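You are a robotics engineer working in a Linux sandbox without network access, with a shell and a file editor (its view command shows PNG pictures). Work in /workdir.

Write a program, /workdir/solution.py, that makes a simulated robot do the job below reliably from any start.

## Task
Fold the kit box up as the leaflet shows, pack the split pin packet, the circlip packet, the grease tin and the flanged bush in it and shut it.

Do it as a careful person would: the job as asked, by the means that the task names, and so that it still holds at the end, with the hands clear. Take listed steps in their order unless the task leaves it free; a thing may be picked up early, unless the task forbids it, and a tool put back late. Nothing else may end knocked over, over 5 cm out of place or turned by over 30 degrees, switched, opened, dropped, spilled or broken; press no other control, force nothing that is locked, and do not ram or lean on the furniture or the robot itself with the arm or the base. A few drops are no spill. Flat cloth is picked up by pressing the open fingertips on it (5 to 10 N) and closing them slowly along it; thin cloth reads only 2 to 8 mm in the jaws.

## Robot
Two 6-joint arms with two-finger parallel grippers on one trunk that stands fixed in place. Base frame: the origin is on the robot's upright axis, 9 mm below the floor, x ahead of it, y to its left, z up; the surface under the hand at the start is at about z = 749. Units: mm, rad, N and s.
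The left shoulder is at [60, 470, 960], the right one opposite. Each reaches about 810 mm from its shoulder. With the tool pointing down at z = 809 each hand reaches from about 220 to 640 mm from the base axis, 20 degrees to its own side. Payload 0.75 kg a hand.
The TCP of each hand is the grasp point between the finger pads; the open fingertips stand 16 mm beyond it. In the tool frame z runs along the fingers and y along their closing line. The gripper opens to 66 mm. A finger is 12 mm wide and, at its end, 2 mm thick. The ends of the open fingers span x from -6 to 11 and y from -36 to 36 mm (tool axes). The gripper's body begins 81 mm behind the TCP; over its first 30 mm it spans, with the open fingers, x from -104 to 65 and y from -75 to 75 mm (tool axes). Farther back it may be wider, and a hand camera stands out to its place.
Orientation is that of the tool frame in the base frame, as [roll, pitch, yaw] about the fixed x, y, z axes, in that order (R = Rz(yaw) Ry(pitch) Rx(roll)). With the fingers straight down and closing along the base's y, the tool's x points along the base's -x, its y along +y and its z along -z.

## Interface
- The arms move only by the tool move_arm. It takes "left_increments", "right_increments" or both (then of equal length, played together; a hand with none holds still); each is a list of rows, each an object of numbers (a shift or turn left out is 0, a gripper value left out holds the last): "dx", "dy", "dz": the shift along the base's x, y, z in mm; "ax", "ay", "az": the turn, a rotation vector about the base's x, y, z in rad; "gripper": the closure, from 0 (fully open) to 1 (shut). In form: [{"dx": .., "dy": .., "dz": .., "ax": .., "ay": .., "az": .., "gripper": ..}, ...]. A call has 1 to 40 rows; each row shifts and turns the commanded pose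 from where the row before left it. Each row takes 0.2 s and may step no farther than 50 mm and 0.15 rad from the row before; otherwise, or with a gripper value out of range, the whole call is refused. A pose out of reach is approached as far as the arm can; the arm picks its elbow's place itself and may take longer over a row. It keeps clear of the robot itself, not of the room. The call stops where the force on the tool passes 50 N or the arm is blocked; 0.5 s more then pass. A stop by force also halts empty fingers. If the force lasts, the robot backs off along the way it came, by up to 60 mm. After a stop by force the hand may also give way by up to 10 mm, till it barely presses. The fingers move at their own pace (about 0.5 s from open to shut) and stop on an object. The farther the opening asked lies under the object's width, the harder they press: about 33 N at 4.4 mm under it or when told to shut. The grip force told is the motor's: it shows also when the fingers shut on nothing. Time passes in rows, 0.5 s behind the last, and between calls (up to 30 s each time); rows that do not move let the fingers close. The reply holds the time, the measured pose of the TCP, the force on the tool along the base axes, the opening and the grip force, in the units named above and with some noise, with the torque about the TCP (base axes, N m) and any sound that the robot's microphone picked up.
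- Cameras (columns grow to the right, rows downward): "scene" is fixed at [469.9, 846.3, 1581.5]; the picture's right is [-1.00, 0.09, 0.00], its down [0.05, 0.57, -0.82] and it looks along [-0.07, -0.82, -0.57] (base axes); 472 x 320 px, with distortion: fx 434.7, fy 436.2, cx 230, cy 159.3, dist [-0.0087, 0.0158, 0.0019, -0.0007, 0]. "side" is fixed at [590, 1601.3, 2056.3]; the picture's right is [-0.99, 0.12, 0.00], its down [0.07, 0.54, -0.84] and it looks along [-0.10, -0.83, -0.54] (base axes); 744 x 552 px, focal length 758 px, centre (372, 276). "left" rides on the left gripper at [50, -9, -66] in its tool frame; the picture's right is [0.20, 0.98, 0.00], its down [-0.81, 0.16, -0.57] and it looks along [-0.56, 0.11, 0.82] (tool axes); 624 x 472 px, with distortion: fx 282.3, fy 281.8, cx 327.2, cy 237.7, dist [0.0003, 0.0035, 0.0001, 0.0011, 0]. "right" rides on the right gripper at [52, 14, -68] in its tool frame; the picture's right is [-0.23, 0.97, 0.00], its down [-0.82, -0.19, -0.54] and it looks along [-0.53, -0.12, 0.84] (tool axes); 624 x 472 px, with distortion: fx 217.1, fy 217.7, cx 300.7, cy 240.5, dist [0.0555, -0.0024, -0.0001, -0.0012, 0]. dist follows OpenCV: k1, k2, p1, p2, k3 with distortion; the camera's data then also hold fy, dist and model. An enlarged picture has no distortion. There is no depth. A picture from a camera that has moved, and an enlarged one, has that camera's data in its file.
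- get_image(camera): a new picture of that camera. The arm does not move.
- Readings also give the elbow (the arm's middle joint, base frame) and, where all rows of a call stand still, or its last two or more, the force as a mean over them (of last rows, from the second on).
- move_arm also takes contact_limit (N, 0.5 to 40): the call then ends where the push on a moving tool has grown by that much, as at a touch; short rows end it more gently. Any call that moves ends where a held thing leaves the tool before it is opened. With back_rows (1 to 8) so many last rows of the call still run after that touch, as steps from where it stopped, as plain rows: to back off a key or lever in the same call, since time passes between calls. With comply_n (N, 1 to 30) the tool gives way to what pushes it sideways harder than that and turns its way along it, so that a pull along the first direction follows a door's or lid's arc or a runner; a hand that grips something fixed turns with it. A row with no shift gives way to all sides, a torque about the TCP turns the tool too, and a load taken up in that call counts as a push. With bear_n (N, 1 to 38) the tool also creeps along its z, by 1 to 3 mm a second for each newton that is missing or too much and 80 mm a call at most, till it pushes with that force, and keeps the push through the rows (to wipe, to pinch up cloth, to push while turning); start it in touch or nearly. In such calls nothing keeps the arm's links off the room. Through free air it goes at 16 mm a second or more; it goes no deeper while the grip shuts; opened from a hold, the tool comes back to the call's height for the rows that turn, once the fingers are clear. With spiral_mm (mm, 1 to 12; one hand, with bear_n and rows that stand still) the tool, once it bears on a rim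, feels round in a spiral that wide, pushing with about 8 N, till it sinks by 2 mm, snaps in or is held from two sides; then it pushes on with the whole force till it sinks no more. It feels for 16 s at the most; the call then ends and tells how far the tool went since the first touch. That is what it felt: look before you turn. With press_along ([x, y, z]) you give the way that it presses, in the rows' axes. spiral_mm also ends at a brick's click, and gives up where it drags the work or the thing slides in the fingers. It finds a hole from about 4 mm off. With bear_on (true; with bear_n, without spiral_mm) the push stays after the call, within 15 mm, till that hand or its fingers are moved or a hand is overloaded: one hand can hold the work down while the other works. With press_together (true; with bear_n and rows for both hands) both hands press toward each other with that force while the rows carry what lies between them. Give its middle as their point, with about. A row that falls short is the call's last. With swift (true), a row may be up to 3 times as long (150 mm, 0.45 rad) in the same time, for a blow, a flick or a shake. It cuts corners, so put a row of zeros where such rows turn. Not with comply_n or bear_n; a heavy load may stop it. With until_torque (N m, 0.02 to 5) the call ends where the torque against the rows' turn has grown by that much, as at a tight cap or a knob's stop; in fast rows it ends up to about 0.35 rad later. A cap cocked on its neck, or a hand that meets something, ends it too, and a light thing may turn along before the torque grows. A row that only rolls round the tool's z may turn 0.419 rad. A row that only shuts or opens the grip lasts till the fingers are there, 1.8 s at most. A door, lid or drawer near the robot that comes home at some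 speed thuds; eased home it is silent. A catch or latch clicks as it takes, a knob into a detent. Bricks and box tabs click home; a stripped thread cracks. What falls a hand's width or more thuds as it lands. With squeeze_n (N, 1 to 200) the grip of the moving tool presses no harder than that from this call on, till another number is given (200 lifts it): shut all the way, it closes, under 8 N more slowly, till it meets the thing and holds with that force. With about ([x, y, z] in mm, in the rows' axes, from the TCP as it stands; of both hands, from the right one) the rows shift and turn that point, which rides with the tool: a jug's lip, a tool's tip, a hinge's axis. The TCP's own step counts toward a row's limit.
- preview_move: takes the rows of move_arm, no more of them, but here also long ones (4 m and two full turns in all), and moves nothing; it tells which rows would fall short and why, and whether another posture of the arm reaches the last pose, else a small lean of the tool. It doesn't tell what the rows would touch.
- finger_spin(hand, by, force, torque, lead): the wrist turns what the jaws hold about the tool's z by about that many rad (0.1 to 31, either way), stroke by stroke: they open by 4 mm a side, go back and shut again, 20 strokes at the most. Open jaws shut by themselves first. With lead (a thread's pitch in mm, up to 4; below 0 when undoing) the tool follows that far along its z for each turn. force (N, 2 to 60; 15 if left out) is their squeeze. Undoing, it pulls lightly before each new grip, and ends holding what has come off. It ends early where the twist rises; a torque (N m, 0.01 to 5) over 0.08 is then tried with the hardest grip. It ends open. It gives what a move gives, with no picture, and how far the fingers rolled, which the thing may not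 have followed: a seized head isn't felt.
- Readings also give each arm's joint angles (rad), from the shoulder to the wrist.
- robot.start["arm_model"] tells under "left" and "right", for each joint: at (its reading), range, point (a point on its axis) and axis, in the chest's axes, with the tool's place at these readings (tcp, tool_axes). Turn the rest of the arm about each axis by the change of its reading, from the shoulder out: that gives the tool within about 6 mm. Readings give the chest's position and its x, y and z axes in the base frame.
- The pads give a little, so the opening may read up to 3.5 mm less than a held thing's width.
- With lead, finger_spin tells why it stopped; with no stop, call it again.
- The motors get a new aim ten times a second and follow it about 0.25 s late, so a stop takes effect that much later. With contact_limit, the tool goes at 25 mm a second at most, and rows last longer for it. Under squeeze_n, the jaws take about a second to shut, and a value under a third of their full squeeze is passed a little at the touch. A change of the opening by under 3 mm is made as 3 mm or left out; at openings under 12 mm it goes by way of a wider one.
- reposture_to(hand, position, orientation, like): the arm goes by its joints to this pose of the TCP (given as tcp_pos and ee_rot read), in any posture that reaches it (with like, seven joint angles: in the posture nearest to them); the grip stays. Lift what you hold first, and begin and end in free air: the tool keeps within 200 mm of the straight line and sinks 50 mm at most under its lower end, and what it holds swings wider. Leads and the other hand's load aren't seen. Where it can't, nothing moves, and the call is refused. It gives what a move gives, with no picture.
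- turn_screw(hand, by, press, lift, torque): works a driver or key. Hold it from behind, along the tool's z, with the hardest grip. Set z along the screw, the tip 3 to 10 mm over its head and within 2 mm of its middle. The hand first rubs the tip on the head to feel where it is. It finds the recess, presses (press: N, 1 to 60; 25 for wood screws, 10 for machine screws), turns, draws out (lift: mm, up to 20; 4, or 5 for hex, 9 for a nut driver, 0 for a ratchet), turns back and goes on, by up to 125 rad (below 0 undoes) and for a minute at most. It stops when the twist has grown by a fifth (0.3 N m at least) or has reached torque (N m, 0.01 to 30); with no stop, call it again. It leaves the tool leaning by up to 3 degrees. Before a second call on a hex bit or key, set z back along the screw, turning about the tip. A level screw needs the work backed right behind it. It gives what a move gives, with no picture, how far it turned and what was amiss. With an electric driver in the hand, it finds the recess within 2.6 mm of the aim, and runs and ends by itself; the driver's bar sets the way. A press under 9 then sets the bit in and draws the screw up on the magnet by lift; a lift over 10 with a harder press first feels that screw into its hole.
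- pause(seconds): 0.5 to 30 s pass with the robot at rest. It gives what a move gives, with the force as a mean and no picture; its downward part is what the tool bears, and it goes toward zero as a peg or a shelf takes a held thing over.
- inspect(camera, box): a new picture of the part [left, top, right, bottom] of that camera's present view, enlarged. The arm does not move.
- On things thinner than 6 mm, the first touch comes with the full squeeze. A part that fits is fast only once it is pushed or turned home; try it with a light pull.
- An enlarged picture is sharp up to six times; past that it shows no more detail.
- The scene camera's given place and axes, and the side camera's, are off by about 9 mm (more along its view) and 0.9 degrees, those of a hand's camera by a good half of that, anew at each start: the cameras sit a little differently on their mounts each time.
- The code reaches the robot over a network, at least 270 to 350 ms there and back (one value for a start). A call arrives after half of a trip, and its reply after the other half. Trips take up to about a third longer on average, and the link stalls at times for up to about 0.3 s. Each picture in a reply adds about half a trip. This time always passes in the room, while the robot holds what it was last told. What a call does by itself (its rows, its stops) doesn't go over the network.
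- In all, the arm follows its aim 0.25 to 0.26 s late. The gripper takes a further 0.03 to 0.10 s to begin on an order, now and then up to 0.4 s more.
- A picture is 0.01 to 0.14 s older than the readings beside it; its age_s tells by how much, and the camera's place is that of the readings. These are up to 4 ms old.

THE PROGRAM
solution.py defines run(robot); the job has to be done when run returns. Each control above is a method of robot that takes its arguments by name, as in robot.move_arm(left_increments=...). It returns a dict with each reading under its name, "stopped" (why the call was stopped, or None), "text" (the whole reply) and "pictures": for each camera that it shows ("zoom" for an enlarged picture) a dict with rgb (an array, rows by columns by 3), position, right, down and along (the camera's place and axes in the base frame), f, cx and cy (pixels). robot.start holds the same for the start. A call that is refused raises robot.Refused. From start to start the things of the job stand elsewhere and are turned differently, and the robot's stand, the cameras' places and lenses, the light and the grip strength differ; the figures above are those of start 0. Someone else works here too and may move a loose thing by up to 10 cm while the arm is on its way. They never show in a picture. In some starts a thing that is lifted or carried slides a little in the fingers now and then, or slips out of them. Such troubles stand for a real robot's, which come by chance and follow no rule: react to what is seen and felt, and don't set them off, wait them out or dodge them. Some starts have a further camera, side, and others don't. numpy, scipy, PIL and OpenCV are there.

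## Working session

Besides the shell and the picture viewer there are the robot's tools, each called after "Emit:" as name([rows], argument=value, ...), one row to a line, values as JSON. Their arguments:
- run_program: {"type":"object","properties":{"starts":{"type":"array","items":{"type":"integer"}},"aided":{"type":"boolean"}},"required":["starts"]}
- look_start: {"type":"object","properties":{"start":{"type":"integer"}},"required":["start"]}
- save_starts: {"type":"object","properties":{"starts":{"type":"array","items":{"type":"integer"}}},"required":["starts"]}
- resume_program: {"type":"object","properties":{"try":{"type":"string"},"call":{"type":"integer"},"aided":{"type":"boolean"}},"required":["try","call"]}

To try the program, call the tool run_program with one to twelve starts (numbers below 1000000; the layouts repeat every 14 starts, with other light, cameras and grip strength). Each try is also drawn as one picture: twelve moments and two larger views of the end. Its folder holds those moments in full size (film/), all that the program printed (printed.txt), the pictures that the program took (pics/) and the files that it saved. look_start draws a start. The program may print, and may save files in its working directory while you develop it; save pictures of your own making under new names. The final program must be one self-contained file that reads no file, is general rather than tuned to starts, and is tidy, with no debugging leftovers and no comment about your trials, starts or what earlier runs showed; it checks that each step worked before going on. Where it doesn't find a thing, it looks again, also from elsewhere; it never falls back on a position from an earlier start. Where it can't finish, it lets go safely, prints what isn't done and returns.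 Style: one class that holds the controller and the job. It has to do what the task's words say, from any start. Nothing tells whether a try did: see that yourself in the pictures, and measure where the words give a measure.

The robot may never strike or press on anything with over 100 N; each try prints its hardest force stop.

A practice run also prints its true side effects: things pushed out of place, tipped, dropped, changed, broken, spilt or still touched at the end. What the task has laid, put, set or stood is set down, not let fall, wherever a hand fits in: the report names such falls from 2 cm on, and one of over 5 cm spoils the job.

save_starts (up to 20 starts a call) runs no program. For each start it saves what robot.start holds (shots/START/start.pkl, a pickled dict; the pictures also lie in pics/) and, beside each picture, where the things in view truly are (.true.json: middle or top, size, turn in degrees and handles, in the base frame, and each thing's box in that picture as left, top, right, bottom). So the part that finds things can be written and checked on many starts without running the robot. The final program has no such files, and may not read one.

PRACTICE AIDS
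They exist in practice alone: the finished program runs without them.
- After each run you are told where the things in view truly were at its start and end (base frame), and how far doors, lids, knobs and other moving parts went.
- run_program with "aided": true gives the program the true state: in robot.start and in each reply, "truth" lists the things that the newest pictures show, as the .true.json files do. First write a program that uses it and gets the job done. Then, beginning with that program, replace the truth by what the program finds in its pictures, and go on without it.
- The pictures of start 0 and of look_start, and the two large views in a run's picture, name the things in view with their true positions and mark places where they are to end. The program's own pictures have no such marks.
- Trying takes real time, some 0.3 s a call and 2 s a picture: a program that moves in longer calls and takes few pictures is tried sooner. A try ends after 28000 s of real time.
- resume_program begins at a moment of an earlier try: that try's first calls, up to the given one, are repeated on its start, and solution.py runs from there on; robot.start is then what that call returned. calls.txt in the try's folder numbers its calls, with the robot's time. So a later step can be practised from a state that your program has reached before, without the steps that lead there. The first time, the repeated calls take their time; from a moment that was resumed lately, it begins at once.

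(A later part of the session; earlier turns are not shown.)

```bash
cd /workdir; cat dev/core.py
```

```text
import copy
import itertools
import re

import cv2
import numpy as np
from scipy.ndimage import map_coordinates
from scipy.optimize import least_squares
from scipy.signal import fftconvolve
from scipy.spatial import ConvexHull
from scipy.spatial.transform import Rotation

inv, norm, rad, deg = np.linalg.inv, np.linalg.norm, np.radians, np.degrees
EX, EY, EZ = np.eye(3)


def rx(a):
    c, s = np.cos(a), np.sin(a)
    return np.array([[1, 0, 0], [0, c, -s], [0, s, c]])


def ry(a):
    c, s = np.cos(a), np.sin(a)
    return np.array([[c, 0, s], [0, 1, 0], [-s, 0, c]])


def rz(a):
    c, s = np.cos(a), np.sin(a)
    return np.array([[c, -s, 0], [s, c, 0], [0, 0, 1]])


def turn(vector):
    return cv2.Rodrigues(np.array(vector, float))[0]


def turn_of(matrix):
    return Rotation.from_matrix(matrix).as_rotvec()


def pose(rotation=None, place=(0, 0, 0)):
    frame = np.eye(4)
    frame[:3, 3] = place
    if rotation is not None:
        frame[:3, :3] = rotation
    return frame


def put(frame, points):
    return np.asarray(points, float) @ frame[:3, :3].T + frame[:3, 3]


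def unit(vector):
    vector = np.asarray(vector, float)
    return vector / np.maximum(norm(vector, axis=-1, keepdims=True), 1e-9)


def heading(frame):
    return np.arctan2(frame[1, 0], frame[0, 0])


def blend(first, second, share):
    swing = turn(share * turn_of(second[:3, :3] @ first[:3, :3].T))
    return pose(swing @ first[:3, :3], first[:3, 3] + share * (second[:3, 3] - first[:3, 3]))


def lattice(spans, step):
    axes = [np.linspace(low, high, int(np.ceil((high - low) / step)) + 1) for low, high in spans]
    return np.stack(np.meshgrid(*axes, indexing='ij'), -1).reshape(-1, len(spans))


def sample(image, pixels):
    return map_coordinates(image, [pixels[..., 1], pixels[..., 0]], order=1, mode='constant')


# The arms. Joint angles are mirrored for the left arm so that both share one model.
HANDS = {'left': -1, 'right': 1}
OTHER = {'left': 'right', 'right': 'left'}
UPPER_ARM, FOREARM, HAND = np.array([59.55, 0, 300]), 300.0, 199.8
LOW = np.array([-3.05, -1.81, 0.25, -3.05, -1.83, -3.05])
HIGH = np.array([3.05, 1.22, 3.10, 3.05, 2.19, 3.05])
GIVE = np.array([18, 4, 4, 40, 15, 40]) * 1e-3      # rad per N m
TIP = pose(place=(4.2, 0, 16))                         # the fingertips in the tool frame
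OPEN = 66.0
FINGER = np.array([(x, y, z) for z, xs, ys in (
    (16, (-2, 10), (0, 2)), (-32, (-18, 21), (3, 22)), (-50, (-25, 29), (5, 26)),
    (-62, (-25, 27), (5, 26)), (-80, (-20, 15), (5, 26))) for x in xs for y in ys], float)
FINGER_FACES = np.unique(ConvexHull(FINGER).equations.round(3), axis=0)
BLOCKS = np.array([((-38, 32), (-75, 75), (-112, -81)), ((-106, -30), (-25, 25), (-135, -84)),
                   ((-32, 32), (-38, 38), (-225, -110)), ((36, 68), (-32, 32), (-92, -56))], float)
BALL = 34 * np.r_[np.eye(3), -np.eye(3), unit(list(itertools.product((1, -1), repeat=3)))]
PLATFORM = lattice([(-200, 184), (-620, 620), (772, 838)], 2000)
SHELL = np.concatenate([lattice(block, 30) for block in BLOCKS])

# The blank, in its own frame: x to the right, y toward the lid, z up from the bench.
# Each panel: its parent, a point on its crease, the crease's axis and its outline.
CARD = 3.0
BENCH = 742.0                                          # a first guess; the cameras measure it


def both_halves(half):
    return half + [(-x, y) for x, y in reversed(half)]


PANELS = {
    'floor': (None, None, None, both_halves([(101.5, -71.5), (101.5, 71.5)])),
    'front': ('floor', (0, -71.5), -EX, both_halves([(103, -120.7), (103, -77.5), (101.5, -71.5)])),
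    'top': ('front', (0, -120.7), -EX, both_halves([(99, -127.7), (99, -120.7)])),
    'inner': ('top', (0, -127.7), -EX, both_halves(
        [(39, -174.8), (41, -177.7), (71, -177.7), (73, -174.8), (96.4, -174.8), (99, -127.7)])),
    'back': ('floor', (0, 71.5), EX, both_halves([(101.3, 71.5), (101.3, 120.7)])),
    'lid': ('back', (0, 120.7), EX, both_halves([(97, 120.7), (97, 254.2)])),
    'flap': ('lid', (0, 254.2), EX, both_halves([(92.4, 254.2), (80.3, 294.3)])),
}
for _s in (1, -1):
    for _name, _parent, _point, _axis, _outline in (
            ('side', 'floor', (101.5, 0), -_s * EY,
             [(101.5, -68.2), (150.7, -68.2), (150.7, 68.2), (101.5, 68.2)]),
            ('front ear', ('side', _s), (126.7, -68.2), -EX,
             [(104.5, -128.4), (138.8, -128.4), (148.7, -108.3), (148.7, -68.2), (104.5, -68.2)]),
            ('back ear', ('side', _s), (126.7, 68.2), EX,
             [(104.5, 68.2), (148.7, 68.2), (148.7, 104.3), (138.8, 124.5), (104.5, 124.5)]),
            ('wing', 'lid', (97, 187), -_s * EY,
             [(97, 126.8), (104.2, 128), (113.4, 133.7), (122.6, 144.1), (130.6, 157.1),
              (137.8, 171.3), (137.8, 231.2), (97, 247.3)])):
        PANELS[_name, _s] = (_parent, (_s * _point[0], _point[1]), _axis,
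                             [(_s * x, y) for x, y in _outline][::_s])
CREASES = [name for name in PANELS if name != 'floor']


def rim_points():
    """Points round each panel: its number, the place, the way out, and the number of the panel creased there."""
    for number, (name, panel) in enumerate(PANELS.items()):
        ring = np.pad(panel[3], ((0, 0), (0, 1)))
        for a, b in zip(ring, np.roll(ring, -1, 0)):
            length, way = norm(b - a), unit(b - a)
            out = np.cross(way, EZ)
            crease = sum(k for k, (parent, point, axis, _) in enumerate(PANELS.values())
                         if k and (parent == name or k == number) and abs(axis @ way) > .99 and abs((a[:2] - point) @ out[:2]) < 1)
            for along in np.linspace(2.5, length - 2.5, int(length / 5) + 1) if length > 8 else ():
                yield number, a + along * way, out, crease


RIMS = [np.array(column) for column in zip(*rim_points())]
BOUNDS = np.array([np.resize(ConvexHull(panel[3]).equations, (8, 3)) for panel in PANELS.values()])


class Core:
    """Controller."""
    squeeze = 200
    dry = clicked = False

    def __init__(self, robot):
        self.robot = robot
        self.now = robot.start
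        chest = np.array(robot.start['chest position'])
        self.shoulder = {h: chest + robot.start['arm_model'][h]['point'][1] for h in HANDS}
        self.zero = {h: np.zeros(6) for h in HANDS}          # true joint angles less the readings
        self.mount = {}                                      # each hand camera in its tool frame
        self.aim = {h: pose(place=8 * EZ) @ self.reading(h) for h in HANDS}      # the commanded pose
        self.drift = {h: np.zeros(6) for h in HANDS}         # the way each joint last moved
        self.push = {h: np.zeros(3) for h in HANDS}
        self.width = {h: self.now[h + '_gripper_width'] for h in HANDS}
        self.goal = {h: self.joints(h) for h in HANDS}
        self.lag, self.lag_spread = {}, {}
        for hand in HANDS:
            self.lag[hand] = np.r_[np.zeros(6), 2.5, 2, 6, 1.5, 3, 4, 2, 4, 2, 1.4, np.zeros(6)]
            spread = np.r_[3, 3, 4, 15, 15, 8, .5, .5, 5, 1, 2, 2, 1, 2, 1, .4, np.ones(6)]
            self.lag_spread[hand] = np.diag(spread ** 2)
            self.mount[hand] = inv(self.reading(hand)) @ self.lens_pose(robot.start['pictures'][hand])
        self.fixed = {name: self.lens_pose(shot) for name, shot in robot.start['pictures'].items()
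                      if name not in HANDS}
        self.lens = {name: {k: v for k, v in shot.items() if k != 'rgb'}
                     for name, shot in robot.start['pictures'].items()}
        self.box = None
        self.fold = dict.fromkeys(CREASES, 0.0)

    # ------------------------------------------------------------------ kinematics

    def chain(self, hand, q):
        """The joints' axes, a point on each axis, and the tool frame."""
        waist = rz(q[0])
        elbow = self.shoulder[hand] + waist @ ry(q[1]) @ UPPER_ARM
        fore = waist @ ry(q[1] + q[2]) @ rz(q[3])
        wrist = elbow + FOREARM * fore[:, 2]
        tool = fore @ ry(q[4]) @ rz(q[5])
        axes = np.array([EZ, waist[:, 1], waist[:, 1], fore[:, 2], fore[:, 1], tool[:, 2]])
        points = np.array([self.shoulder[hand]] * 2 + [elbow] + [wrist] * 3)
        return axes, points, pose(tool, wrist + HAND * tool[:, 2])

    def solve(self, hand, tool, near):
        """The joint angles nearest to `near` for a tool frame; out of reach, the stretched arm."""
        wrist = tool[:3, 3] - HAND * tool[:3, 2] - self.shoulder[hand]
        upper, crank = norm(UPPER_ARM), np.arctan2(UPPER_ARM[0], UPPER_ARM[2])
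        bend = np.arccos(np.clip((wrist @ wrist - upper ** 2 - FOREARM ** 2) / (2 * upper * FOREARM), -1, 1))
        lean = (np.arctan2(np.hypot(*wrist[:2]), wrist[2])
                - np.arctan2(FOREARM * np.sin(bend), upper + FOREARM * np.cos(bend)))
        waist = np.arctan2(wrist[1], wrist[0])
        m = (rz(waist) @ ry(lean + bend)).T @ tool[:3, :3]
        q = np.array([waist, lean - crank, bend + crank, np.arctan2(m[1, 2], m[0, 2]),
                      np.arccos(np.clip(m[2, 2], -1, 1)), np.arctan2(m[2, 1], -m[2, 0])])
        if near is None:
            return q
        flipped = q + [0, 0, 0, np.pi, -2 * q[4], np.pi]
        options = [near + (x - near + np.pi) % (2 * np.pi) - np.pi for x in (q, flipped)]
        return min(options, key=lambda x: np.abs(x - near).sum())

    def reading(self, hand):
        return pose(Rotation.from_euler('xyz', self.now[hand + '_ee_rot']).as_matrix(),
                    self.now[hand + '_tcp_pos'])

    def joints(self, hand):
        if self.dry:
            return self.goal[hand]
        s = HANDS[hand]
        told = np.delete(self.now[hand + '_joint angles'], 2) * [s, 1, 1, s, 1, s]
        tool = self.reading(hand)
        axes, points, model = self.chain(hand, told)
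        miss = np.r_[(tool[:3, 3] - model[:3, 3]) / .1, turn_of(tool[:3, :3] @ model[:3, :3].T) / 1e-3]
        slope = np.r_[np.cross(axes, model[:3, 3] - points).T / .1, axes.T / 1e-3]
        return told + np.linalg.solve(slope.T @ slope + np.eye(6) / 7e-4 ** 2, slope.T @ miss)

    def tip_at(self, hand, q):
        return self.chain(hand, q + self.zero[hand])[2] @ TIP

    def joints_for(self, hand, tip, near):
        zero = self.zero[hand]
        return self.solve(hand, tip @ inv(TIP), None if near is None else near + zero) - zero

    def tip(self, hand):
        """Where the fingertips truly are."""
        return self.tip_at(hand, self.joints(hand))

    def wanted(self, hand):
        """Where the fingertips were last sent."""
        return self.tip_at(hand, self.goal[hand])

    # ------------------------------------------------------------------ motion

    def lag_terms(self, hand, q, drift, relief=0):
        """Maps the lag model (aim offset, sag, friction, local rest) to each joint's lag in rad."""
        axes, points, tool = self.chain(hand, q)
        weights = ((1, .79, .27 * points[1] + .73 * points[2]), (2, .73, .37 * points[2] + .63 * points[3]),
                   (5, .96, put(tool, (-15, 0, -106))))
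        load = np.zeros(6)
        for last, mass, place in weights:
            load[:last + 1] += (np.cross(place - points, -9.81e-3 * mass * EZ) * axes).sum(1)[:last + 1]
        slope = np.r_[np.cross(axes, tool[:3, 3] - points).T * 1e-3, axes.T * .2]
        offset = np.linalg.solve(slope.T @ slope + 1e-4 * np.eye(6), slope.T) * [1, 1, 1, .2, .2, .2]
        return 1e-3 * np.c_[offset, np.diag(load)[:, [1, 2, 4]], -np.diag(drift),
                            -np.eye(6)[1] * drift * np.abs(load - relief), np.eye(6)]

    def learn_lag(self, hand, travel):
        """Kalman update of the lag model from an arm at rest in free air."""
        q = self.joints(hand)
        terms = self.lag_terms(hand, q, self.drift[hand])
        axes, points, tool = self.chain(hand, q)
        slope = np.r_[np.cross(axes, tool[:3, 3] - points).T / .6, axes.T / 4e-3]
        miss = slope @ (q - self.solve(hand, self.aim[hand], q) - terms @ self.lag[hand])
        terms = slope @ terms
        spread = self.lag_spread[hand]
        spread[-6:, -6:] += np.diag([1, 2, 3, 2, 2, 2]) ** 2 * min(1, .1 + 3 * travel)
        gain = spread @ terms.T @ inv(terms @ spread @ terms.T + np.eye(6))
        self.lag[hand] = self.lag[hand] + gain @ miss
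        self.lag_spread[hand] = spread - gain @ terms @ spread
        self.advance(hand, self.lag[hand][:6] * np.repeat((1, 1e-3), 3))
        self.lag[hand][:6] = 0

    def advance(self, hand, step):
        self.aim[hand] = pose(turn(step[3:]) @ self.aim[hand][:3, :3], self.aim[hand][:3, 3] + step[:3])

    def row(self, hand, q, push, width):
        """The rows that bring the joints to q, with the fingertips pushing as asked."""
        self.drift[hand] = np.clip(self.drift[hand] + (q - self.goal[hand]) / 8e-4, -1, 1)
        self.goal[hand], self.push[hand], self.width[hand] = q, push, width
        axes, points, tool = self.chain(hand, q)
        torque = np.cross(axes, (tool @ TIP)[:3, 3] - points) @ push * 1e-3
        order = q - self.lag_terms(hand, q, self.drift[hand], torque) @ self.lag[hand] + GIVE * torque
        aim, last = self.chain(hand, order)[2], self.aim[hand]
        step = np.r_[aim[:3, 3] - last[:3, 3], turn_of(aim[:3, :3] @ last[:3, :3].T)]
        step /= max(1, norm(step[:3]) / 45, norm(step[3:]) / .14)
        self.advance(hand, step)
        row = dict(zip(('dx', 'dy', 'dz', 'ax', 'ay', 'az'), step.tolist()))
        return dict(row, gripper=float(np.clip(1 - width / OPEN, 0, 1)))

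    def play(self, tracks, free=True):
        """Plays one list of (joints, push, width) for each hand, a row for each entry."""
        if self.dry:
            for hand, track in tracks.items():
                self.goal[hand], self.push[hand], self.width[hand] = track[-1]
            return
        before, length, done = dict(self.goal), max(map(len, tracks.values())), 0
        while done < length:
            count = -(-(length - done) // -(-(length - done) // 40))
            rows = {hand + '_increments': [self.row(hand, *track[min(done + k, len(track) - 1)]) for k in range(count)]
                    for hand, track in tracks.items()}
            self.now = self.robot.move_arm(**rows, squeeze_n=self.squeeze)
            self.clicked |= 'click' in self.now['text']
            fault = self.now['stopped']
            if fault:
                for hand in HANDS:
                    if hand in tracks or hand + ' hand' in fault:
                        self.resume(hand, hand + ' hand' in fault)
                slip = re.search(r'row (\d+).*left the tool', fault)
                if not slip:
                    raise RuntimeError(f"a move was {fault.split(' (the')[0]}")
                print('  slip stop', slip[1])
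                count = int(slip[1]) - (done + int(slip[1]) == length)
            done += count
        for hand in tracks:
            if hand + ' hand out of reach' in self.now['text']:
                print('  out of reach', hand)
                self.resume(hand, False)
                if norm((self.tip(hand) - self.tip_at(hand, tracks[hand][-1][0]))[:3, 3]) > 12:
< truncated lines 314-411 >
...(lens, centre), lens['f'] * radius / centre[2] * np.array([1.25, .85])
            size = 2 * np.array([lens['cx'], lens['cy']])
            frame = np.r_[np.clip(middle - reach, 0, size - 40), np.clip(middle + reach, 30, size - 10)]
            shot = dict(self.robot.inspect(camera=camera, box=[int(v) for v in frame])['pictures']['zoom'])
        shot['name'] = camera
        if camera in HANDS:
            shot['q'] = self.joints(camera)
            shot['pose'] = self.chain(camera, shot['q'] + self.zero[camera])[2] @ self.mount[camera]
        else:
            shot['pose'] = self.fixed[camera]
        image = shot['rgb'].astype('f4')
        shot['tan'] = cv2.GaussianBlur(image[..., 0] - image[..., 2], (0, 0), .8)
        shot['hue'] = cv2.GaussianBlur(shot['tan'] / (image.sum(2) + 60), (0, 0), 1.5)
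        shot['light'] = np.log(cv2.GaussianBlur(image.sum(2), (0, 0), .7) + 30)
        hidden, lumps = np.zeros(image.shape[:2], 'u1'), [PLATFORM] * (camera not in HANDS)
        for hand in HANDS:
            lumps += self.hulls(hand, self.joints(hand), self.now[hand + '_gripper_width'])[:2 if hand == camera else None]
        for lump in lumps:
            lump = put(inv(shot['pose']), lump)
            if lump[:, 2].max() > 20:
                lump[:, 2] = np.maximum(lump[:, 2], 3)
                corners = np.clip(self.pixels(shot, lump), -2e4, 2e4).astype('i4')
                cv2.fillConvexPoly(hidden, cv2.convexHull(corners), 1)
        hidden[[0, -1]] = hidden[:, [0, -1]] = 1
        shot['free'] = 1 - cv2.dilate(hidden, np.ones((9, 9))).astype('f4')
        return shot

    def seen_on(self, shot, layer, points):
        """A layer of a picture at points in the room, and whether they are in sight."""
        local = put(inv(shot['pose']), points)
        spots = self.pixels(shot, local)
        return sample(shot[layer], spots), (sample(shot['free'], spots) > .99) & (local[..., 2] > 0)

    def search(self, shots, layer, contrast, points, ways, spans, yaws, step, order=1, taken=()):
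        """The level pose at which a layer falls off most along `ways` at `points`, and the share that does.

        With order 2 a rise counts as much as a fall. `taken` lists places and radii that are left out."""
        xs, ys = (np.arange(low, high, step) for low, high in spans)
        fields = {}
        for level in np.unique(points[:, 2]):
            grid = np.stack(np.meshgrid(xs, ys, level, indexing='ij'), -1)[:, :, 0]
            total, count = 0, 0
            for shot in shots:
                view, sight = self.seen_on(shot, layer, grid)
                sight = cv2.erode(sight.astype('u1'), np.ones((5, 5)))
                slope = -np.tensordot([1, 1j], np.gradient(cv2.GaussianBlur(view, (0, 0), .8)), 1)
                total, count = total + sight * (slope / np.hypot(np.abs(slope), contrast)) ** order, count + sight
            fields[level] = total / np.maximum(count, len(shots) ** .5)
        size, best = int(norm(points[:, :2], axis=1).max() / step) + 1, (-1, None)
        for yaw in yaws:
            cells = size - np.rint((points @ rz(yaw).T)[:, :2] / step).astype(int)
            weights = np.conj((ways @ rz(yaw).T)[:, :2] @ [1, 1j]) ** order / len(points)
            score = 0
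            for level, field in fields.items():
                kernel, own = np.zeros((2 * size + 1,) * 2, complex), points[:, 2] == level
                np.add.at(kernel, tuple(cells[own].T), weights[own])
                score = score + fftconvolve(field, kernel, 'same').real
            for place, radius in taken:
                score[np.hypot(xs[:, None] - place[0], ys - place[1]) < radius] = -1
            if score.max() > best[0]:
                i, j = np.unravel_index(score.argmax(), score.shape)
                best = score.max(), pose(rz(yaw), (xs[i], ys[j], 0))
        return best

    # ------------------------------------------------------------------ the card in pictures

    @staticmethod
    def frames(fold):
        """Takes each panel from the flat blank to its folded place."""
        frames = {'floor': np.eye(4)}
        for name in CREASES:
            parent, point, axis, _ = PANELS[name]
            swing, point = turn(axis * rad(fold[name])), np.array([*point, CARD / 2])
            frames[name] = frames[parent] @ pose(swing, point - swing @ point)
        return frames

    @staticmethod
    def hits(frames, eye, points):
        """How far along each ray from the eye (1 at its point) the card is first met."""
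        back = inv(list(frames.values()))[:, :3].astype('f4')
        start, rays = back @ np.r_[eye, 1][:, None].astype('f4'), back[..., :3] @ (points - eye).T.astype('f4')
        share = (np.clip(start[:, 2:], 0, CARD) - start[:, 2:]) / (rays[:, 2:] + 1e-9)
        bounds = BOUNDS.astype('f4')
        inside = (bounds[..., :2] @ (start + share * rays)[:, :2] < .5 - bounds[..., 2:]).all(1)
        return np.where(inside & (share[:, 0] > 0), share[:, 0], np.inf).min(0)

    def rims(self, shot, box, fold, skip=1):
        """Where a face of the card should be seen to end: panel, flat point, way out, and if no card lies behind."""
        frames, eye = self.frames(fold), put(inv(box), shot['pose'][:3, 3])
        owner, flat, outward, crease = (column[::skip] for column in RIMS)
        sight = (inv(list(frames.values())) @ np.r_[eye, 1])[owner, :3] - flat
        flat, far = flat + CARD * (sight[:, 2:] > 0) * EZ, norm(sight, axis=1)
        local = put(inv(shot['pose']) @ box, self.folded(frames, owner, flat))
        keep = (np.abs(sight[:, 2]) > .15 * far) & (local[:, 2] > .48 * far) & (np.r_[90, list(fold.values())][crease] > 15)
        cut = (crease == 0) & (CARD * (sight * outward).sum(1) * shot['f'] > 1.5 * far ** 2)
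        owner, flat, outward, far, cut = owner[keep], flat[keep], outward[keep], far[keep], cut[keep]
        probes = np.concatenate([self.folded(frames, owner, flat + way * outward) for way in (-2, 0, 3, 7)])
        behind = (self.hits(frames, eye, probes).reshape(4, -1) - 1) * far
        alone = np.isinf(behind[2:]).all(0)
        keep = (behind[:2] > -2).all(0) & (cut | (behind[2:] > 10).all(0))
        return owner[keep], flat[keep], outward[keep], alone[keep]

    @staticmethod
    def folded(frames, owner, flat):
        stack = np.array(list(frames.values()))[owner]
        return np.einsum('nij,nj->ni', stack[:, :3, :3], flat) + stack[:, :3, 3]

    def match(self, shot, box, fold, reach, skip=1):
        """Looks across each expected rim, `reach` pixels either way, for the end of the face's colour."""
        owner, flat, outward, _ = self.rims(shot, box, fold, skip)
        frames, view = self.frames(fold), inv(shot['pose']) @ box
        spot, ahead, beyond = self.pixels(shot, put(view, [self.folded(frames, owner, flat + way)
                                                           for way in (0, outward @ rz(np.pi / 2), outward)]))
        across = unit((ahead - spot)[:, ::-1] * [1, -1])
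        across *= np.sign((across * (beyond - spot)).sum(1))[:, None]
        steps = np.arange(-reach - 1, reach + 1.1, .5)
        line = spot[:, None] + across[:, None] * steps[:, None]
        tan, light, free = (sample(shot[layer], line) for layer in ('tan', 'light', 'free'))
        shade = np.abs(light[:, :-2] - light[:, 2:])
        fall = np.maximum(tan[:, :-2] - tan[:, 2:], 10 * shade / np.hypot(shade, .12)) * (free[:, 1:-1] > .99)
        peak = (fall * (1 - .5 * (steps[1:-1] / (reach + 1)) ** 2))[:, 1:-1].argmax(1) + 1
        a, b, c = (fall[np.arange(len(spot)), peak + k] for k in (-1, 0, 1))
        shift = steps[peak + 1] + np.clip(.25 * (a - c) / np.minimum(a - 2 * b + c, -1e-6), -.5, .5)
        sought = sample(shot['free'], spot) > .99
        found = sought & (b > 3) & (b >= a) & (b >= c)
        return dict(owner=owner[found], flat=flat[found], across=across[found], sought=owner[sought], strength=b[found],
                    spot=(spot + across * shift[:, None])[found])

    def misses(self, shot, found, view, frames):
        """How many pixels each matched rim lies from where a model puts it."""
        model = self.pixels(shot, put(view, self.folded(frames, found['owner'], found['flat'])))
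        return ((model - found['spot']) * found['across']).sum(1)

    def align(self, shot, slack):
        """The camera's pose from the flat blank, starting up to `slack` rad off."""
        _, flat, outward, _ = self.rims(shot, self.box, self.fold, 2)
        view, frames = inv(shot['pose']) @ self.box, self.frames(self.fold)
        grid = np.arange(-slack, slack + 1e-6, 4 / shot['f'])
        swings = Rotation.from_rotvec(list(itertools.product(grid, grid, np.linspace(-.6, .6, 5) * slack))).as_matrix()
        inner, outer = (self.pixels(shot, put(view, flat + d * outward) @ swings.transpose(0, 2, 1)) for d in (-4, 4))
        score = (np.clip(sample(shot['hue'], inner) - sample(shot['hue'], outer), -.06, .06)
                 * sample(shot['free'], inner) * sample(shot['free'], outer)).sum(1)
        shot['pose'] = shot['pose'] @ pose(swings[score.argmax()].T)
        for reach in (10, 5, 3, 2):
            found, start = self.match(shot, self.box, self.fold, reach), shot['pose']

            def moved(x):
                return start @ pose(turn(x[:3] / 200), x[3:])
            fit = least_squares(lambda x: np.r_[self.misses(shot, found, inv(moved(x)) @ self.box, frames), x * .03],
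                                np.zeros(6), loss='cauchy', f_scale=reach / 5)
            shot['pose'] = moved(fit.x)
        shot['weight'] = np.linalg.cholesky(inv(.4 * inv(fit.jac.T @ fit.jac + 1e-4 * np.eye(6)) + .1 * np.eye(6))).T
        good = (np.abs(fit.fun[:-6]) < .8).sum()
        return good > 50 and good > .6 * len(found['sought'])

    # ------------------------------------------------------------------ calibration

    def park(self, hand):
        """Lifts the hand and draws it back to its own side."""
        self.swing(hand, np.array([.3 * HANDS[hand] - .25 * (hand == 'left'), -.2, 1.85, 0, 1.45, 0]))

    def find_blank(self):
        """The flat blank's rough pose, from whichever camera shows it best."""
        _, flat, outward, _ = self.rims(dict(pose=pose(rx(np.pi), (0, 0, 5e3)), f=1), np.eye(4), self.fold)
        for waist in (None, .5, .9, .2):
            if waist is not None:
                self.swing('right', np.array([waist, -.2, 1.5, 0, 1.75, 0]))
            finds = []
            for camera in ('right', *self.fixed):
                shot = self.shoot(camera)
                finds.append((*self.search([shot], 'hue', .01, flat * [1, 1, 0] + BENCH * EZ, outward,
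                                           ((-100, 900), (-750, 500)), rad(np.arange(0, 360, 4)), 8), shot))
            for share, place, shot in sorted(finds, key=lambda find: -find[0]):
                self.box = place @ pose(place=BENCH * EZ)
                if share > .25 and self.align(shot, .06):
                    print('blank', shot['name'], round(share, 2))
                    return
        raise RuntimeError('the blank is not to be seen')

    def viewpoints(self, hand, count):
        """Postures that look at the blank and between them pin down the joints' zero errors."""
        random, middle = np.random.default_rng(0), put(self.box, (0, 40, 0))
        bearing = np.arctan2(*(middle - self.shoulder[hand])[1::-1])
        options = []
        for _ in range(4000):
            lean = turn((random.uniform(-.7, .7), random.uniform(-.9, .35), 0))
            tool = rz(bearing) @ lean @ rz(random.uniform(-1.7, 1.7)) @ ry(np.pi)
            sight = tool @ self.mount[hand][:3, :3] @ unit((0, -.35, 1))
            place = middle - sight * random.uniform(200, 340) - tool @ self.mount[hand][:3, 3]
            q = self.solve(hand, pose(tool, place), None)
            wrist = place - HAND * tool[:, 2]
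            if (q[2] > .55 and .45 < q[4] < 2 and abs(q[3]) < 1.3 and abs(q[5]) < 2 and sight[2] < -.6
                    and place[2] > middle[2] + 110 and min(place[0], wrist[0]) > 260
                    and put(inv(self.box), wrist)[1] < 200):
                axes, points, frame = self.chain(hand, q)
                eye = put(frame, self.mount[hand][:3, 3])
                axes, points = np.r_[axes, tool.T, [EZ]], np.r_[points, [eye] * 3, [middle]]
                slope = np.c_[np.r_[np.cross(axes, eye - points).T, 200 * axes.T] * .03,
                              np.r_[np.c_[tool, np.eye(3)], np.zeros((3, 6))] * 5]
                options.append((q, slope.T @ slope))
                if len(options) == 150:
                    break
        known, chosen = np.eye(16), []
        for _ in range(min(count, len(options))):
            q, gain = options.pop(int(np.argmax([np.linalg.slogdet(known + gain)[1] for _, gain in options])))
            known = known + gain
            chosen.append(q)
        return sorted(chosen, key=lambda q: q[5])

    def calibrate(self):
        """Finds the joints' zero errors, the cameras' seats and the blank's pose in one fit."""
        told, rough, views, shots = dict(self.mount), self.box, [], []
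        spread = np.r_[np.tile([.03, .015, .02, .05, .05, .05, .008, .008, .008, 4, 4, 4], 2), .1, 30, 30, 20]

        def unpack(x):
            x = x * spread
            for k, hand in enumerate(HANDS):
                own = x[12 * k:12 * k + 12]
                self.zero[hand], self.mount[hand] = own[:6], told[hand] @ pose(turn(own[6:9]), own[9:])
            self.box = rough @ pose(rz(x[24]), x[25:])

        def errors(x):
            unpack(x)
            parts = [x]
            for hand, q, seen, weight in views:
                gap = inv(self.box @ seen) @ self.chain(hand, q + self.zero[hand])[2] @ self.mount[hand]
                parts.append(weight @ np.r_[200 * turn_of(gap[:3, :3]), gap[:3, 3]])
            return np.concatenate(parts)

        x = np.zeros(len(spread))
        for hand in ('right', 'left'):
            for q in self.viewpoints(hand, 9):
                self.swing(hand, q, width=OPEN)
                self.wait(.5)
                shot = self.shoot(hand)
                shots.append(shot)
                if self.align(shot, np.interp(sum(view[0] == hand for view in views), (0, 1, 3, 4), (.22, .14, .14, .05))):
                    views.append((hand, shot['q'], inv(self.box) @ shot['pose'], shot['weight']))
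                    x = least_squares(errors, x, loss='soft_l1', f_scale=2, max_nfev=15).x
                    unpack(x)
            self.park(hand)
        rest = errors(x)[len(x):].reshape(-1, 6)
        print('calibration', len(views), np.round(norm(rest, axis=1), 1))
        for camera in self.fixed:
            shot = self.shoot(camera, put(self.box, (0, 50, 0)), 240)
            if self.align(shot, .04):
                self.fixed[camera] = shot['pose']
            else:
                print('no fit', camera)
        return shots
```

```bash
cd /workdir; sed -n 312,414p dev/core.py; cat dev/dbg.py
```

```text
                self.resume(hand, False)
                if norm((self.tip(hand) - self.tip_at(hand, tracks[hand][-1][0]))[:3, 3]) > 12:
                    raise RuntimeError(f'the {hand} hand fell short')
            elif free and norm(self.push[hand]) < .01:
                self.learn_lag(hand, np.abs(self.goal[hand] - before[hand]).max())

    def resume(self, hand, reset):
        """Takes the commanded pose up again after a stop: it was reset to the reading, or is reckoned from it."""
        q = self.goal[hand] = self.joints(hand)
        self.push[hand], self.aim[hand] = np.zeros(3), self.reading(hand)
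        if not reset:
            self.aim[hand] = self.chain(hand, q - self.lag_terms(hand, q, self.drift[hand]) @ self.lag[hand])[2]
            self.lag_spread[hand][:6, :6] += np.diag([6, 6, 6, 20, 20, 20]) ** 2

    def track(self, hand, tips, speed, push=None, width=None):
        """Rows through the fingertip poses, eased in and out; push and width change on the way."""
        rate, last = min(.55, speed / 60), self.wanted(hand)
        postures, places, times = [self.goal[hand]], [-1], [0]
        for index, tip in enumerate(tips):
            length, angle = norm(tip[:3, 3] - last[:3, 3]), norm(turn_of(tip[:3, :3] @ last[:3, :3].T))
            count = int(max(length / 8, angle / .03)) + 1
            for share in np.arange(1, count + 1) / count:
                q = self.joints_for(hand, blend(last, tip, share), postures[-1])
                times.append(times[-1] + max(length / count / speed, angle / count / rate,
                                             np.abs(q - postures[-1]).max() / rate / 1.2, 1e-3))
                postures.append(q)
                places.append(index - 1 + share)
            last = tip
        postures = np.array(postures)
        if (postures[1:] < LOW).any() or (postures[1:] > HIGH).any():
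            raise RuntimeError(f'the {hand} hand cannot reach')
        count = int(np.ceil(times[-1] / .2)) + 2
        pace = np.minimum(1, np.minimum(np.arange(1, count + 1) / 2, np.arange(count, 0, -1) / 3))
        pushes = np.vstack([self.push[hand], self.push[hand] if push is None else push])
        widths = np.atleast_1d(self.width[hand] if width is None else width)
        rows = []
        for share in np.cumsum(pace) / pace.sum():
            place = np.interp(share * times[-1], times, places)
            stage = share if len(pushes) == 2 else place + 1
            rows.append((np.array([np.interp(share * times[-1], times, column) for column in postures.T]),
                         np.array([np.interp(stage, np.arange(len(pushes)), column) for column in pushes.T]),
                         np.interp(place, np.arange(len(widths)), widths)))
        return rows

    def move(self, hand, *tips, speed=100, push=None, width=None, free=True):
        self.play({hand: self.track(hand, tips or [self.wanted(hand)], speed, push, width)}, free)

    def settle(self, hand, within=1.0):
        for _ in range(3):
            if norm(self.tip(hand)[:3, 3] - self.wanted(hand)[:3, 3]) < within:
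                break
            goal, self.goal[hand] = self.goal[hand], self.joints(hand)
            self.play({hand: [(goal, self.push[hand], self.width[hand])]})

    def wait(self, seconds):
        if not self.dry:
            self.now = self.robot.pause(seconds=seconds)

    def swing(self, hand, q, width=None):
        """Goes through free air by the joints."""
        start = self.goal[hand]
        tips = [self.tip_at(hand, start + share * (q - start)) for share in np.linspace(0, 1, 13)[1:]]
        self.move(hand, *tips, speed=170, width=width)

    # ------------------------------------------------------------------ cameras

    @staticmethod
    def lens_pose(shot):
        u, _, v = np.linalg.svd(np.c_[shot['right'], shot['down'], shot['along']])
        return pose(u @ v, shot['position'])

    @staticmethod
    def pixels(shot, points):
        """Projects points given in the camera's frame."""
        depth = np.maximum(points[..., 2], 1e-3)
        x, y = points[..., 0] / depth, points[..., 1] / depth
        k = shot.get('dist', np.zeros(5))
        r = np.minimum(x * x + y * y, 3.5)
        gain = 1 + r * (k[0] + r * (k[1] + r * k[4]))
        a, b = np.clip(x, -2, 2), np.clip(y, -2, 2)
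        u = x * gain + 2 * k[2] * a * b + k[3] * (r + 2 * a * a)
        v = y * gain + 2 * k[3] * a * b + k[2] * (r + 2 * b * b)
        return np.stack([shot['f'] * u + shot['cx'], shot.get('fy', shot['f']) * v + shot['cy']], -1)

    def hulls(self, hand, q, width):
        """The arm as convex lumps, each given by its corners."""
        _, points, tool = self.chain(hand, q + self.zero[hand])
        crank = points[1] + rz(q[0]) @ ry(q[1]) @ (UPPER_ARM * EZ)
        return ([put(tool, (FINGER + width / 2 * EY) * [1, s, 1]) for s in (1, -1)]
                + [put(tool, list(itertools.product(*block))) for block in BLOCKS]
                + [np.r_[points[2] + BALL, points[3] + BALL], np.r_[points[1] + 1.6 * BALL, points[2] + BALL, crank + BALL]])

    def shoot(self, camera, about=None, radius=200):
        """A picture with its true camera pose and a mask of what the arms leave in sight."""
        if about is None:
            shot = dict(self.robot.get_image(camera=camera)['pictures'][camera])
        else:
            lens = self.lens[camera]
            centre = put(inv(self.fixed[camera]), about)
            middle, reach = self.pixels(lens, centre), lens['f'] * radius / centre[2] * np.array([1.25, .85])
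            size = 2 * np.array([lens['cx'], lens['cy']])
            frame = np.r_[np.clip(middle - reach, 0, size - 40), np.clip(middle + reach, 30, size - 10)]
            shot = dict(self.robot.inspect(camera=camera, box=[int(v) for v in frame])['pictures']['zoom'])
"""Development helpers: state snapshots for resume_program, truth printing."""
import pickle,numpy as np,cv2,os,glob
from core import *
np.set_printoptions(suppress=True,linewidth=200,precision=1)
NAMES={'front wall':'front','wall top':'top','inner wall':'inner','back wall':'back','lid':'lid','lid flap':'flap'}
for w,s in HANDS.items():
    NAMES.update({w+' side':('side',s),w+' front ear':('front ear',s),w+' back ear':('back ear',s),w+' lid wing':('wing',s)})
def short(k): return k if isinstance(k,str) else 'LR'[k[1]>0]+''.join(w[0] for w in k[0].split())
class Spy:
    def __init__(s,robot): s.r=robot;s.start=robot.start;s.Refused=robot.Refused;s.n=0;s.last=robot.start;s.trace=[]
    def __getattr__(s,name):
        def f(**k):
            s.n+=1;s.last=getattr(s.r,name)(**k)
            s.trace.append((s.n,name,{a:b for a,b in s.last.items() if a!='pictures'}))
            for a in s.last['text'].splitlines():
                if any(w in a.lower() for w in('sound','hear','micro','click','thud')): print('  SOUND',s.n,a[:200])
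            return s.last
        return f
class Dbg:
    def truth(s): return {t['name']:t for t in s.robot.last.get('truth',[])}
    def true_fold(s): return {NAMES[n[8:]]:t['now'] for n,t in s.truth().items() if n[8:] in NAMES}
    def true_box(s):
        b=s.truth().get('kit box');return None if b is None else pose(rz(rad(b['yaw'])),np.array(b['centre'])-[0,0,1.5])
    def note(s,*a):
        if not s.dry or s.__dict__.get('loud'): print('  ',*a)
    def tell(s,tag,*hands):
        if s.dry: return
        o=f'[{s.robot.n}] {tag}:';b=s.truth().get('kit box')
        if b: d=inv(s.box)@s.__dict__.get("off",np.eye(4))@s.true_box();o+=' box%s y%.0f t%s'%(d[:3,3].round().astype(int),deg(np.arctan2(d[1,0],d[0,0])),b['tilt'])
        old=s.__dict__.setdefault('told',{});new={k:v for k,v in s.true_fold().items() if abs(v-old.get(k,0))>1.5};old.update(new)
        o+=' '+' '.join(f'{short(k)}={v:.0f}' for k,v in sorted(new.items(),key=lambda x:short(x[0])))
        for h in hands: o+=f" | {h[0]} {put(inv(s.box),s.tip(h)[:3,3])} e{s.box[:3,:3].T@(s.tip(h)-s.wanted(h))[:3,3]} F{(s.box[:3,:3].T@s.now[h+'_force']).round().astype(int)} w{s.now[h+'_gripper_width']:.0f} g{s.now[h+'_grasp_force']:.0f}"
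        print(' '.join(o.split()),flush=True)
    def mark(s,name):
        if s.dry: return
        pickle.dump(({k:v for k,v in s.__dict__.items() if k!='robot'},s.robot.n),open(f'state_{name}.pkl','wb'));print('MARK',name,s.robot.n,flush=True)
    @classmethod
    def restore(cls,robot,run,name):
        s=cls.__new__(cls);d,n=pickle.load(open(f'/workdir/runs/{run}/state_{name}.pkl','rb'));s.__dict__.update(d);s.robot=Spy(robot);s.robot.n=n;s.__dict__.pop('last',0);return s
    @classmethod
    def find(cls,robot,*runs):
        best=None
        for f in sum([glob.glob(f'/workdir/runs/{r}_start*/state_*.pkl') for r in runs],[]):
            if f.split('/')[-2].split('start')[1]!=os.getcwd().split('start')[-1] and 'start' in os.getcwd(): continue
            now=pickle.load(open(f,'rb'))[0]['now'];e=abs(now['t']-robot.start['t'])/5+sum(norm(np.subtract(now[h+'_tcp_pos'],robot.start[h+'_tcp_pos'])) for h in HANDS)
            if best is None or e<best[0]: best=e,f
        print('  from',best);return cls.restore(robot,best[1].split('/')[-2],best[1].split('state_')[1][:-4])
    def snap(s,tag,cam='scene',at=(0,0,30),r=130):
        if s.dry: return
        sh=s.shoot(cam) if cam in HANDS else s.shoot(cam,put(s.box,at),r);cv2.imwrite(f'v{s.robot.n:03d}_{tag}.png',sh['rgb'][...,::-1]);return sh
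    def at(s,p,z=(0,0,-1),y=(1,0,0)):
        z=unit(z);x=unit(np.cross(y,z));return s.box@pose(np.c_[x,np.cross(z,x),z],p)
    def to(s,h,T,width=None):
        q=s.joints_for(h,T,None);print('  q',h,np.round(q,2).tolist());s.swing(h,q,width)
    def play(s,tracks,free=True):
        super().play(tracks,free)
        if s.dry: return
        with open('lag.pkl','ab') as f:
            for h in tracks:
                q=s.joints(h);ax,pt,T=s.chain(h,q);J=np.cross(ax,(T@TIP)[:3,3]-pt)*1e-3
                pickle.dump(dict(n=s.robot.n,h=h,q=q,e=q-s.solve(h,s.aim[h],q)-s.lag_terms(h,q,0*q)@s.lag[h],d=s.drift[h].copy(),t=J@s.now[h+'_force'],p=s.push[h]),f)
    def upright(s,h,p,bend=.6):
        P=put(s.box,p);d=s.box[:3,:3].T@unit((s.shoulder[h]-P)*[1,1,0])
        for a in range(0,80,3):
            z=lean(a,d)
            if s.joints_for(h,s.at(p,z,np.cross(d,EZ)),None)[2]>bend: return z,np.cross(d,EZ)
def guarded(f):
    def run(robot):
        import sys
        out=sys.stdout;sys.stdout=open('full.txt','w')
        inner(robot)
        sys.stdout.close();sys.stdout=out
        print(''.join([l[:160] for l in open('full.txt') if not l.startswith((' ','[','MARK','STEP','blank','calib'))][-4:]))
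    def inner(robot):
        try: f(robot)
        except Exception as e:
            import traceback;print('ERROR',repr(e),[(x.name,x.lineno) for x in traceback.extract_tb(e.__traceback__)][1:])
    return run
def lean(a,d=(1,0,0)): return -np.cos(rad(a))*EZ-np.sin(rad(a))*unit(d)
from job import *
class X(Dbg,Job):
    trust=True
    def log(s,tag,shots,**k):
        S=[{**{a:b for a,b in x.items() if a not in('tan','hue','light','rgb','free')},'png':cv2.imencode('.png',np.dstack([x['rgb'],x['free'].astype('u1')]))[1]} for x in shots]
        pickle.dump(dict(shots=S,box=s.box,fold=dict(s.fold),tray=s.tray,things=s.truth(),off=s.__dict__.get('off'),**k),open(f'log_{s.robot.n:04d}_{tag}.pkl','wb'))
    def shoot(s,*a,**k):
        sh=super().shoot(*a,**k);s.__dict__.setdefault('T',{}).update(s.truth());return sh
    def fine_box(s,T):
        F={NAMES[n[8:]]:t['now'] for n,t in T.items() if n[8:] in NAMES};fr=s.frames({**s.fold,**F});A=[];B=[]
        if 'kit box' in T: A.append((0,0));B.append(T['kit box']['centre'][:2])
        for n,t in T.items():
            k=NAMES.get(n[8:]);p=k
            while p and p!='floor' and p in F: p=PANELS[p][0]
            if k and p=='floor': A.append(put(fr[PANELS[k][0]],(*PANELS[k][1],1.5))[:2]);B.append(t['pivot'][:2])
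        if len(A)<3: return None,F
        A=np.array(A)@[1,1j];B=np.array(B)@[1,1j];a=np.angle(((B-B.mean())*np.conj(A-A.mean())).sum());c=B.mean()-A.mean()*np.exp(1j*a)
        return pose(rz(a),(c.real,c.imag,s.box[2,3])),F
    def true_box(s):
        b=s.truth().get('kit box');return None if b is None else pose(rz(rad(b['yaw'])),(*b['centre'][:2],s.box[2,3]+b['centre'][2]-s.__dict__.setdefault('z0',b['centre'][2])))
    def anchor(s): s.off=s.box@inv(s.fine_box(s.T)[0]);s.true_box()
    def look(s,expect=(),place=None):
        s.fold.update(expect)
        if place is not None: s.box=place
        if s.dry: return
        shots=s.glance();B,F=s.fine_box(s.T);B=None if B is None else s.off@B
        s.log('look',shots,expect=dict(expect),B=B,F=F)
        share,doubt=s.fit(shots,list(expect));s.judge('look %.2f'%share,B,F)
    def glance(s): s.T={};return super().glance()
    def refit(s,shots):
        B,F=s.fine_box(s.T);B=None if B is None else s.off@B
        s.log('review',shots,expect={},B=B,F=F);super().refit(shots);s.judge('review',B,F)
    def judge(s,o,B,F):
        if B is not None:
            d=inv(B)@s.box
            if s.apart(B,s.box)>5:
                o+=' BADPOSE %s %.1f'%(d[:2,3],deg(heading(d)))
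                if not s.trust: s.box=B
        for k,v in F.items():
            if abs(v-s.fold[k])>6 and k not in s.fast:
                o+=' BAD %s %.0f/%.0f'%(short(k),s.fold[k],v)
                if not s.trust: s.fold[k]=v
        s.robot.last=dict(s.robot.last,truth=list(s.T.values()));s.tell(o)
    def begin(s,k,name):
        print('STEP',k,name,'t=%.0f'%s.now['t'],'call',s.robot.n,flush=True)
        pickle.dump(({k:v for k,v in s.__dict__.items() if k!='robot'},s.robot.n),open(f'state_{s.robot.n}.pkl','wb'))
        if k>=s.__dict__.get('last',99): raise SystemError('enough')
    def go(s):
        left=s.work()
        if left: print('FAILED',left[0]);return
        for h in HANDS: s.clear(h)
        s.mark('end');s.look();print('DONE',{short(k):round(v) for k,v in s.true_fold().items()})
R,L='right','left'
```

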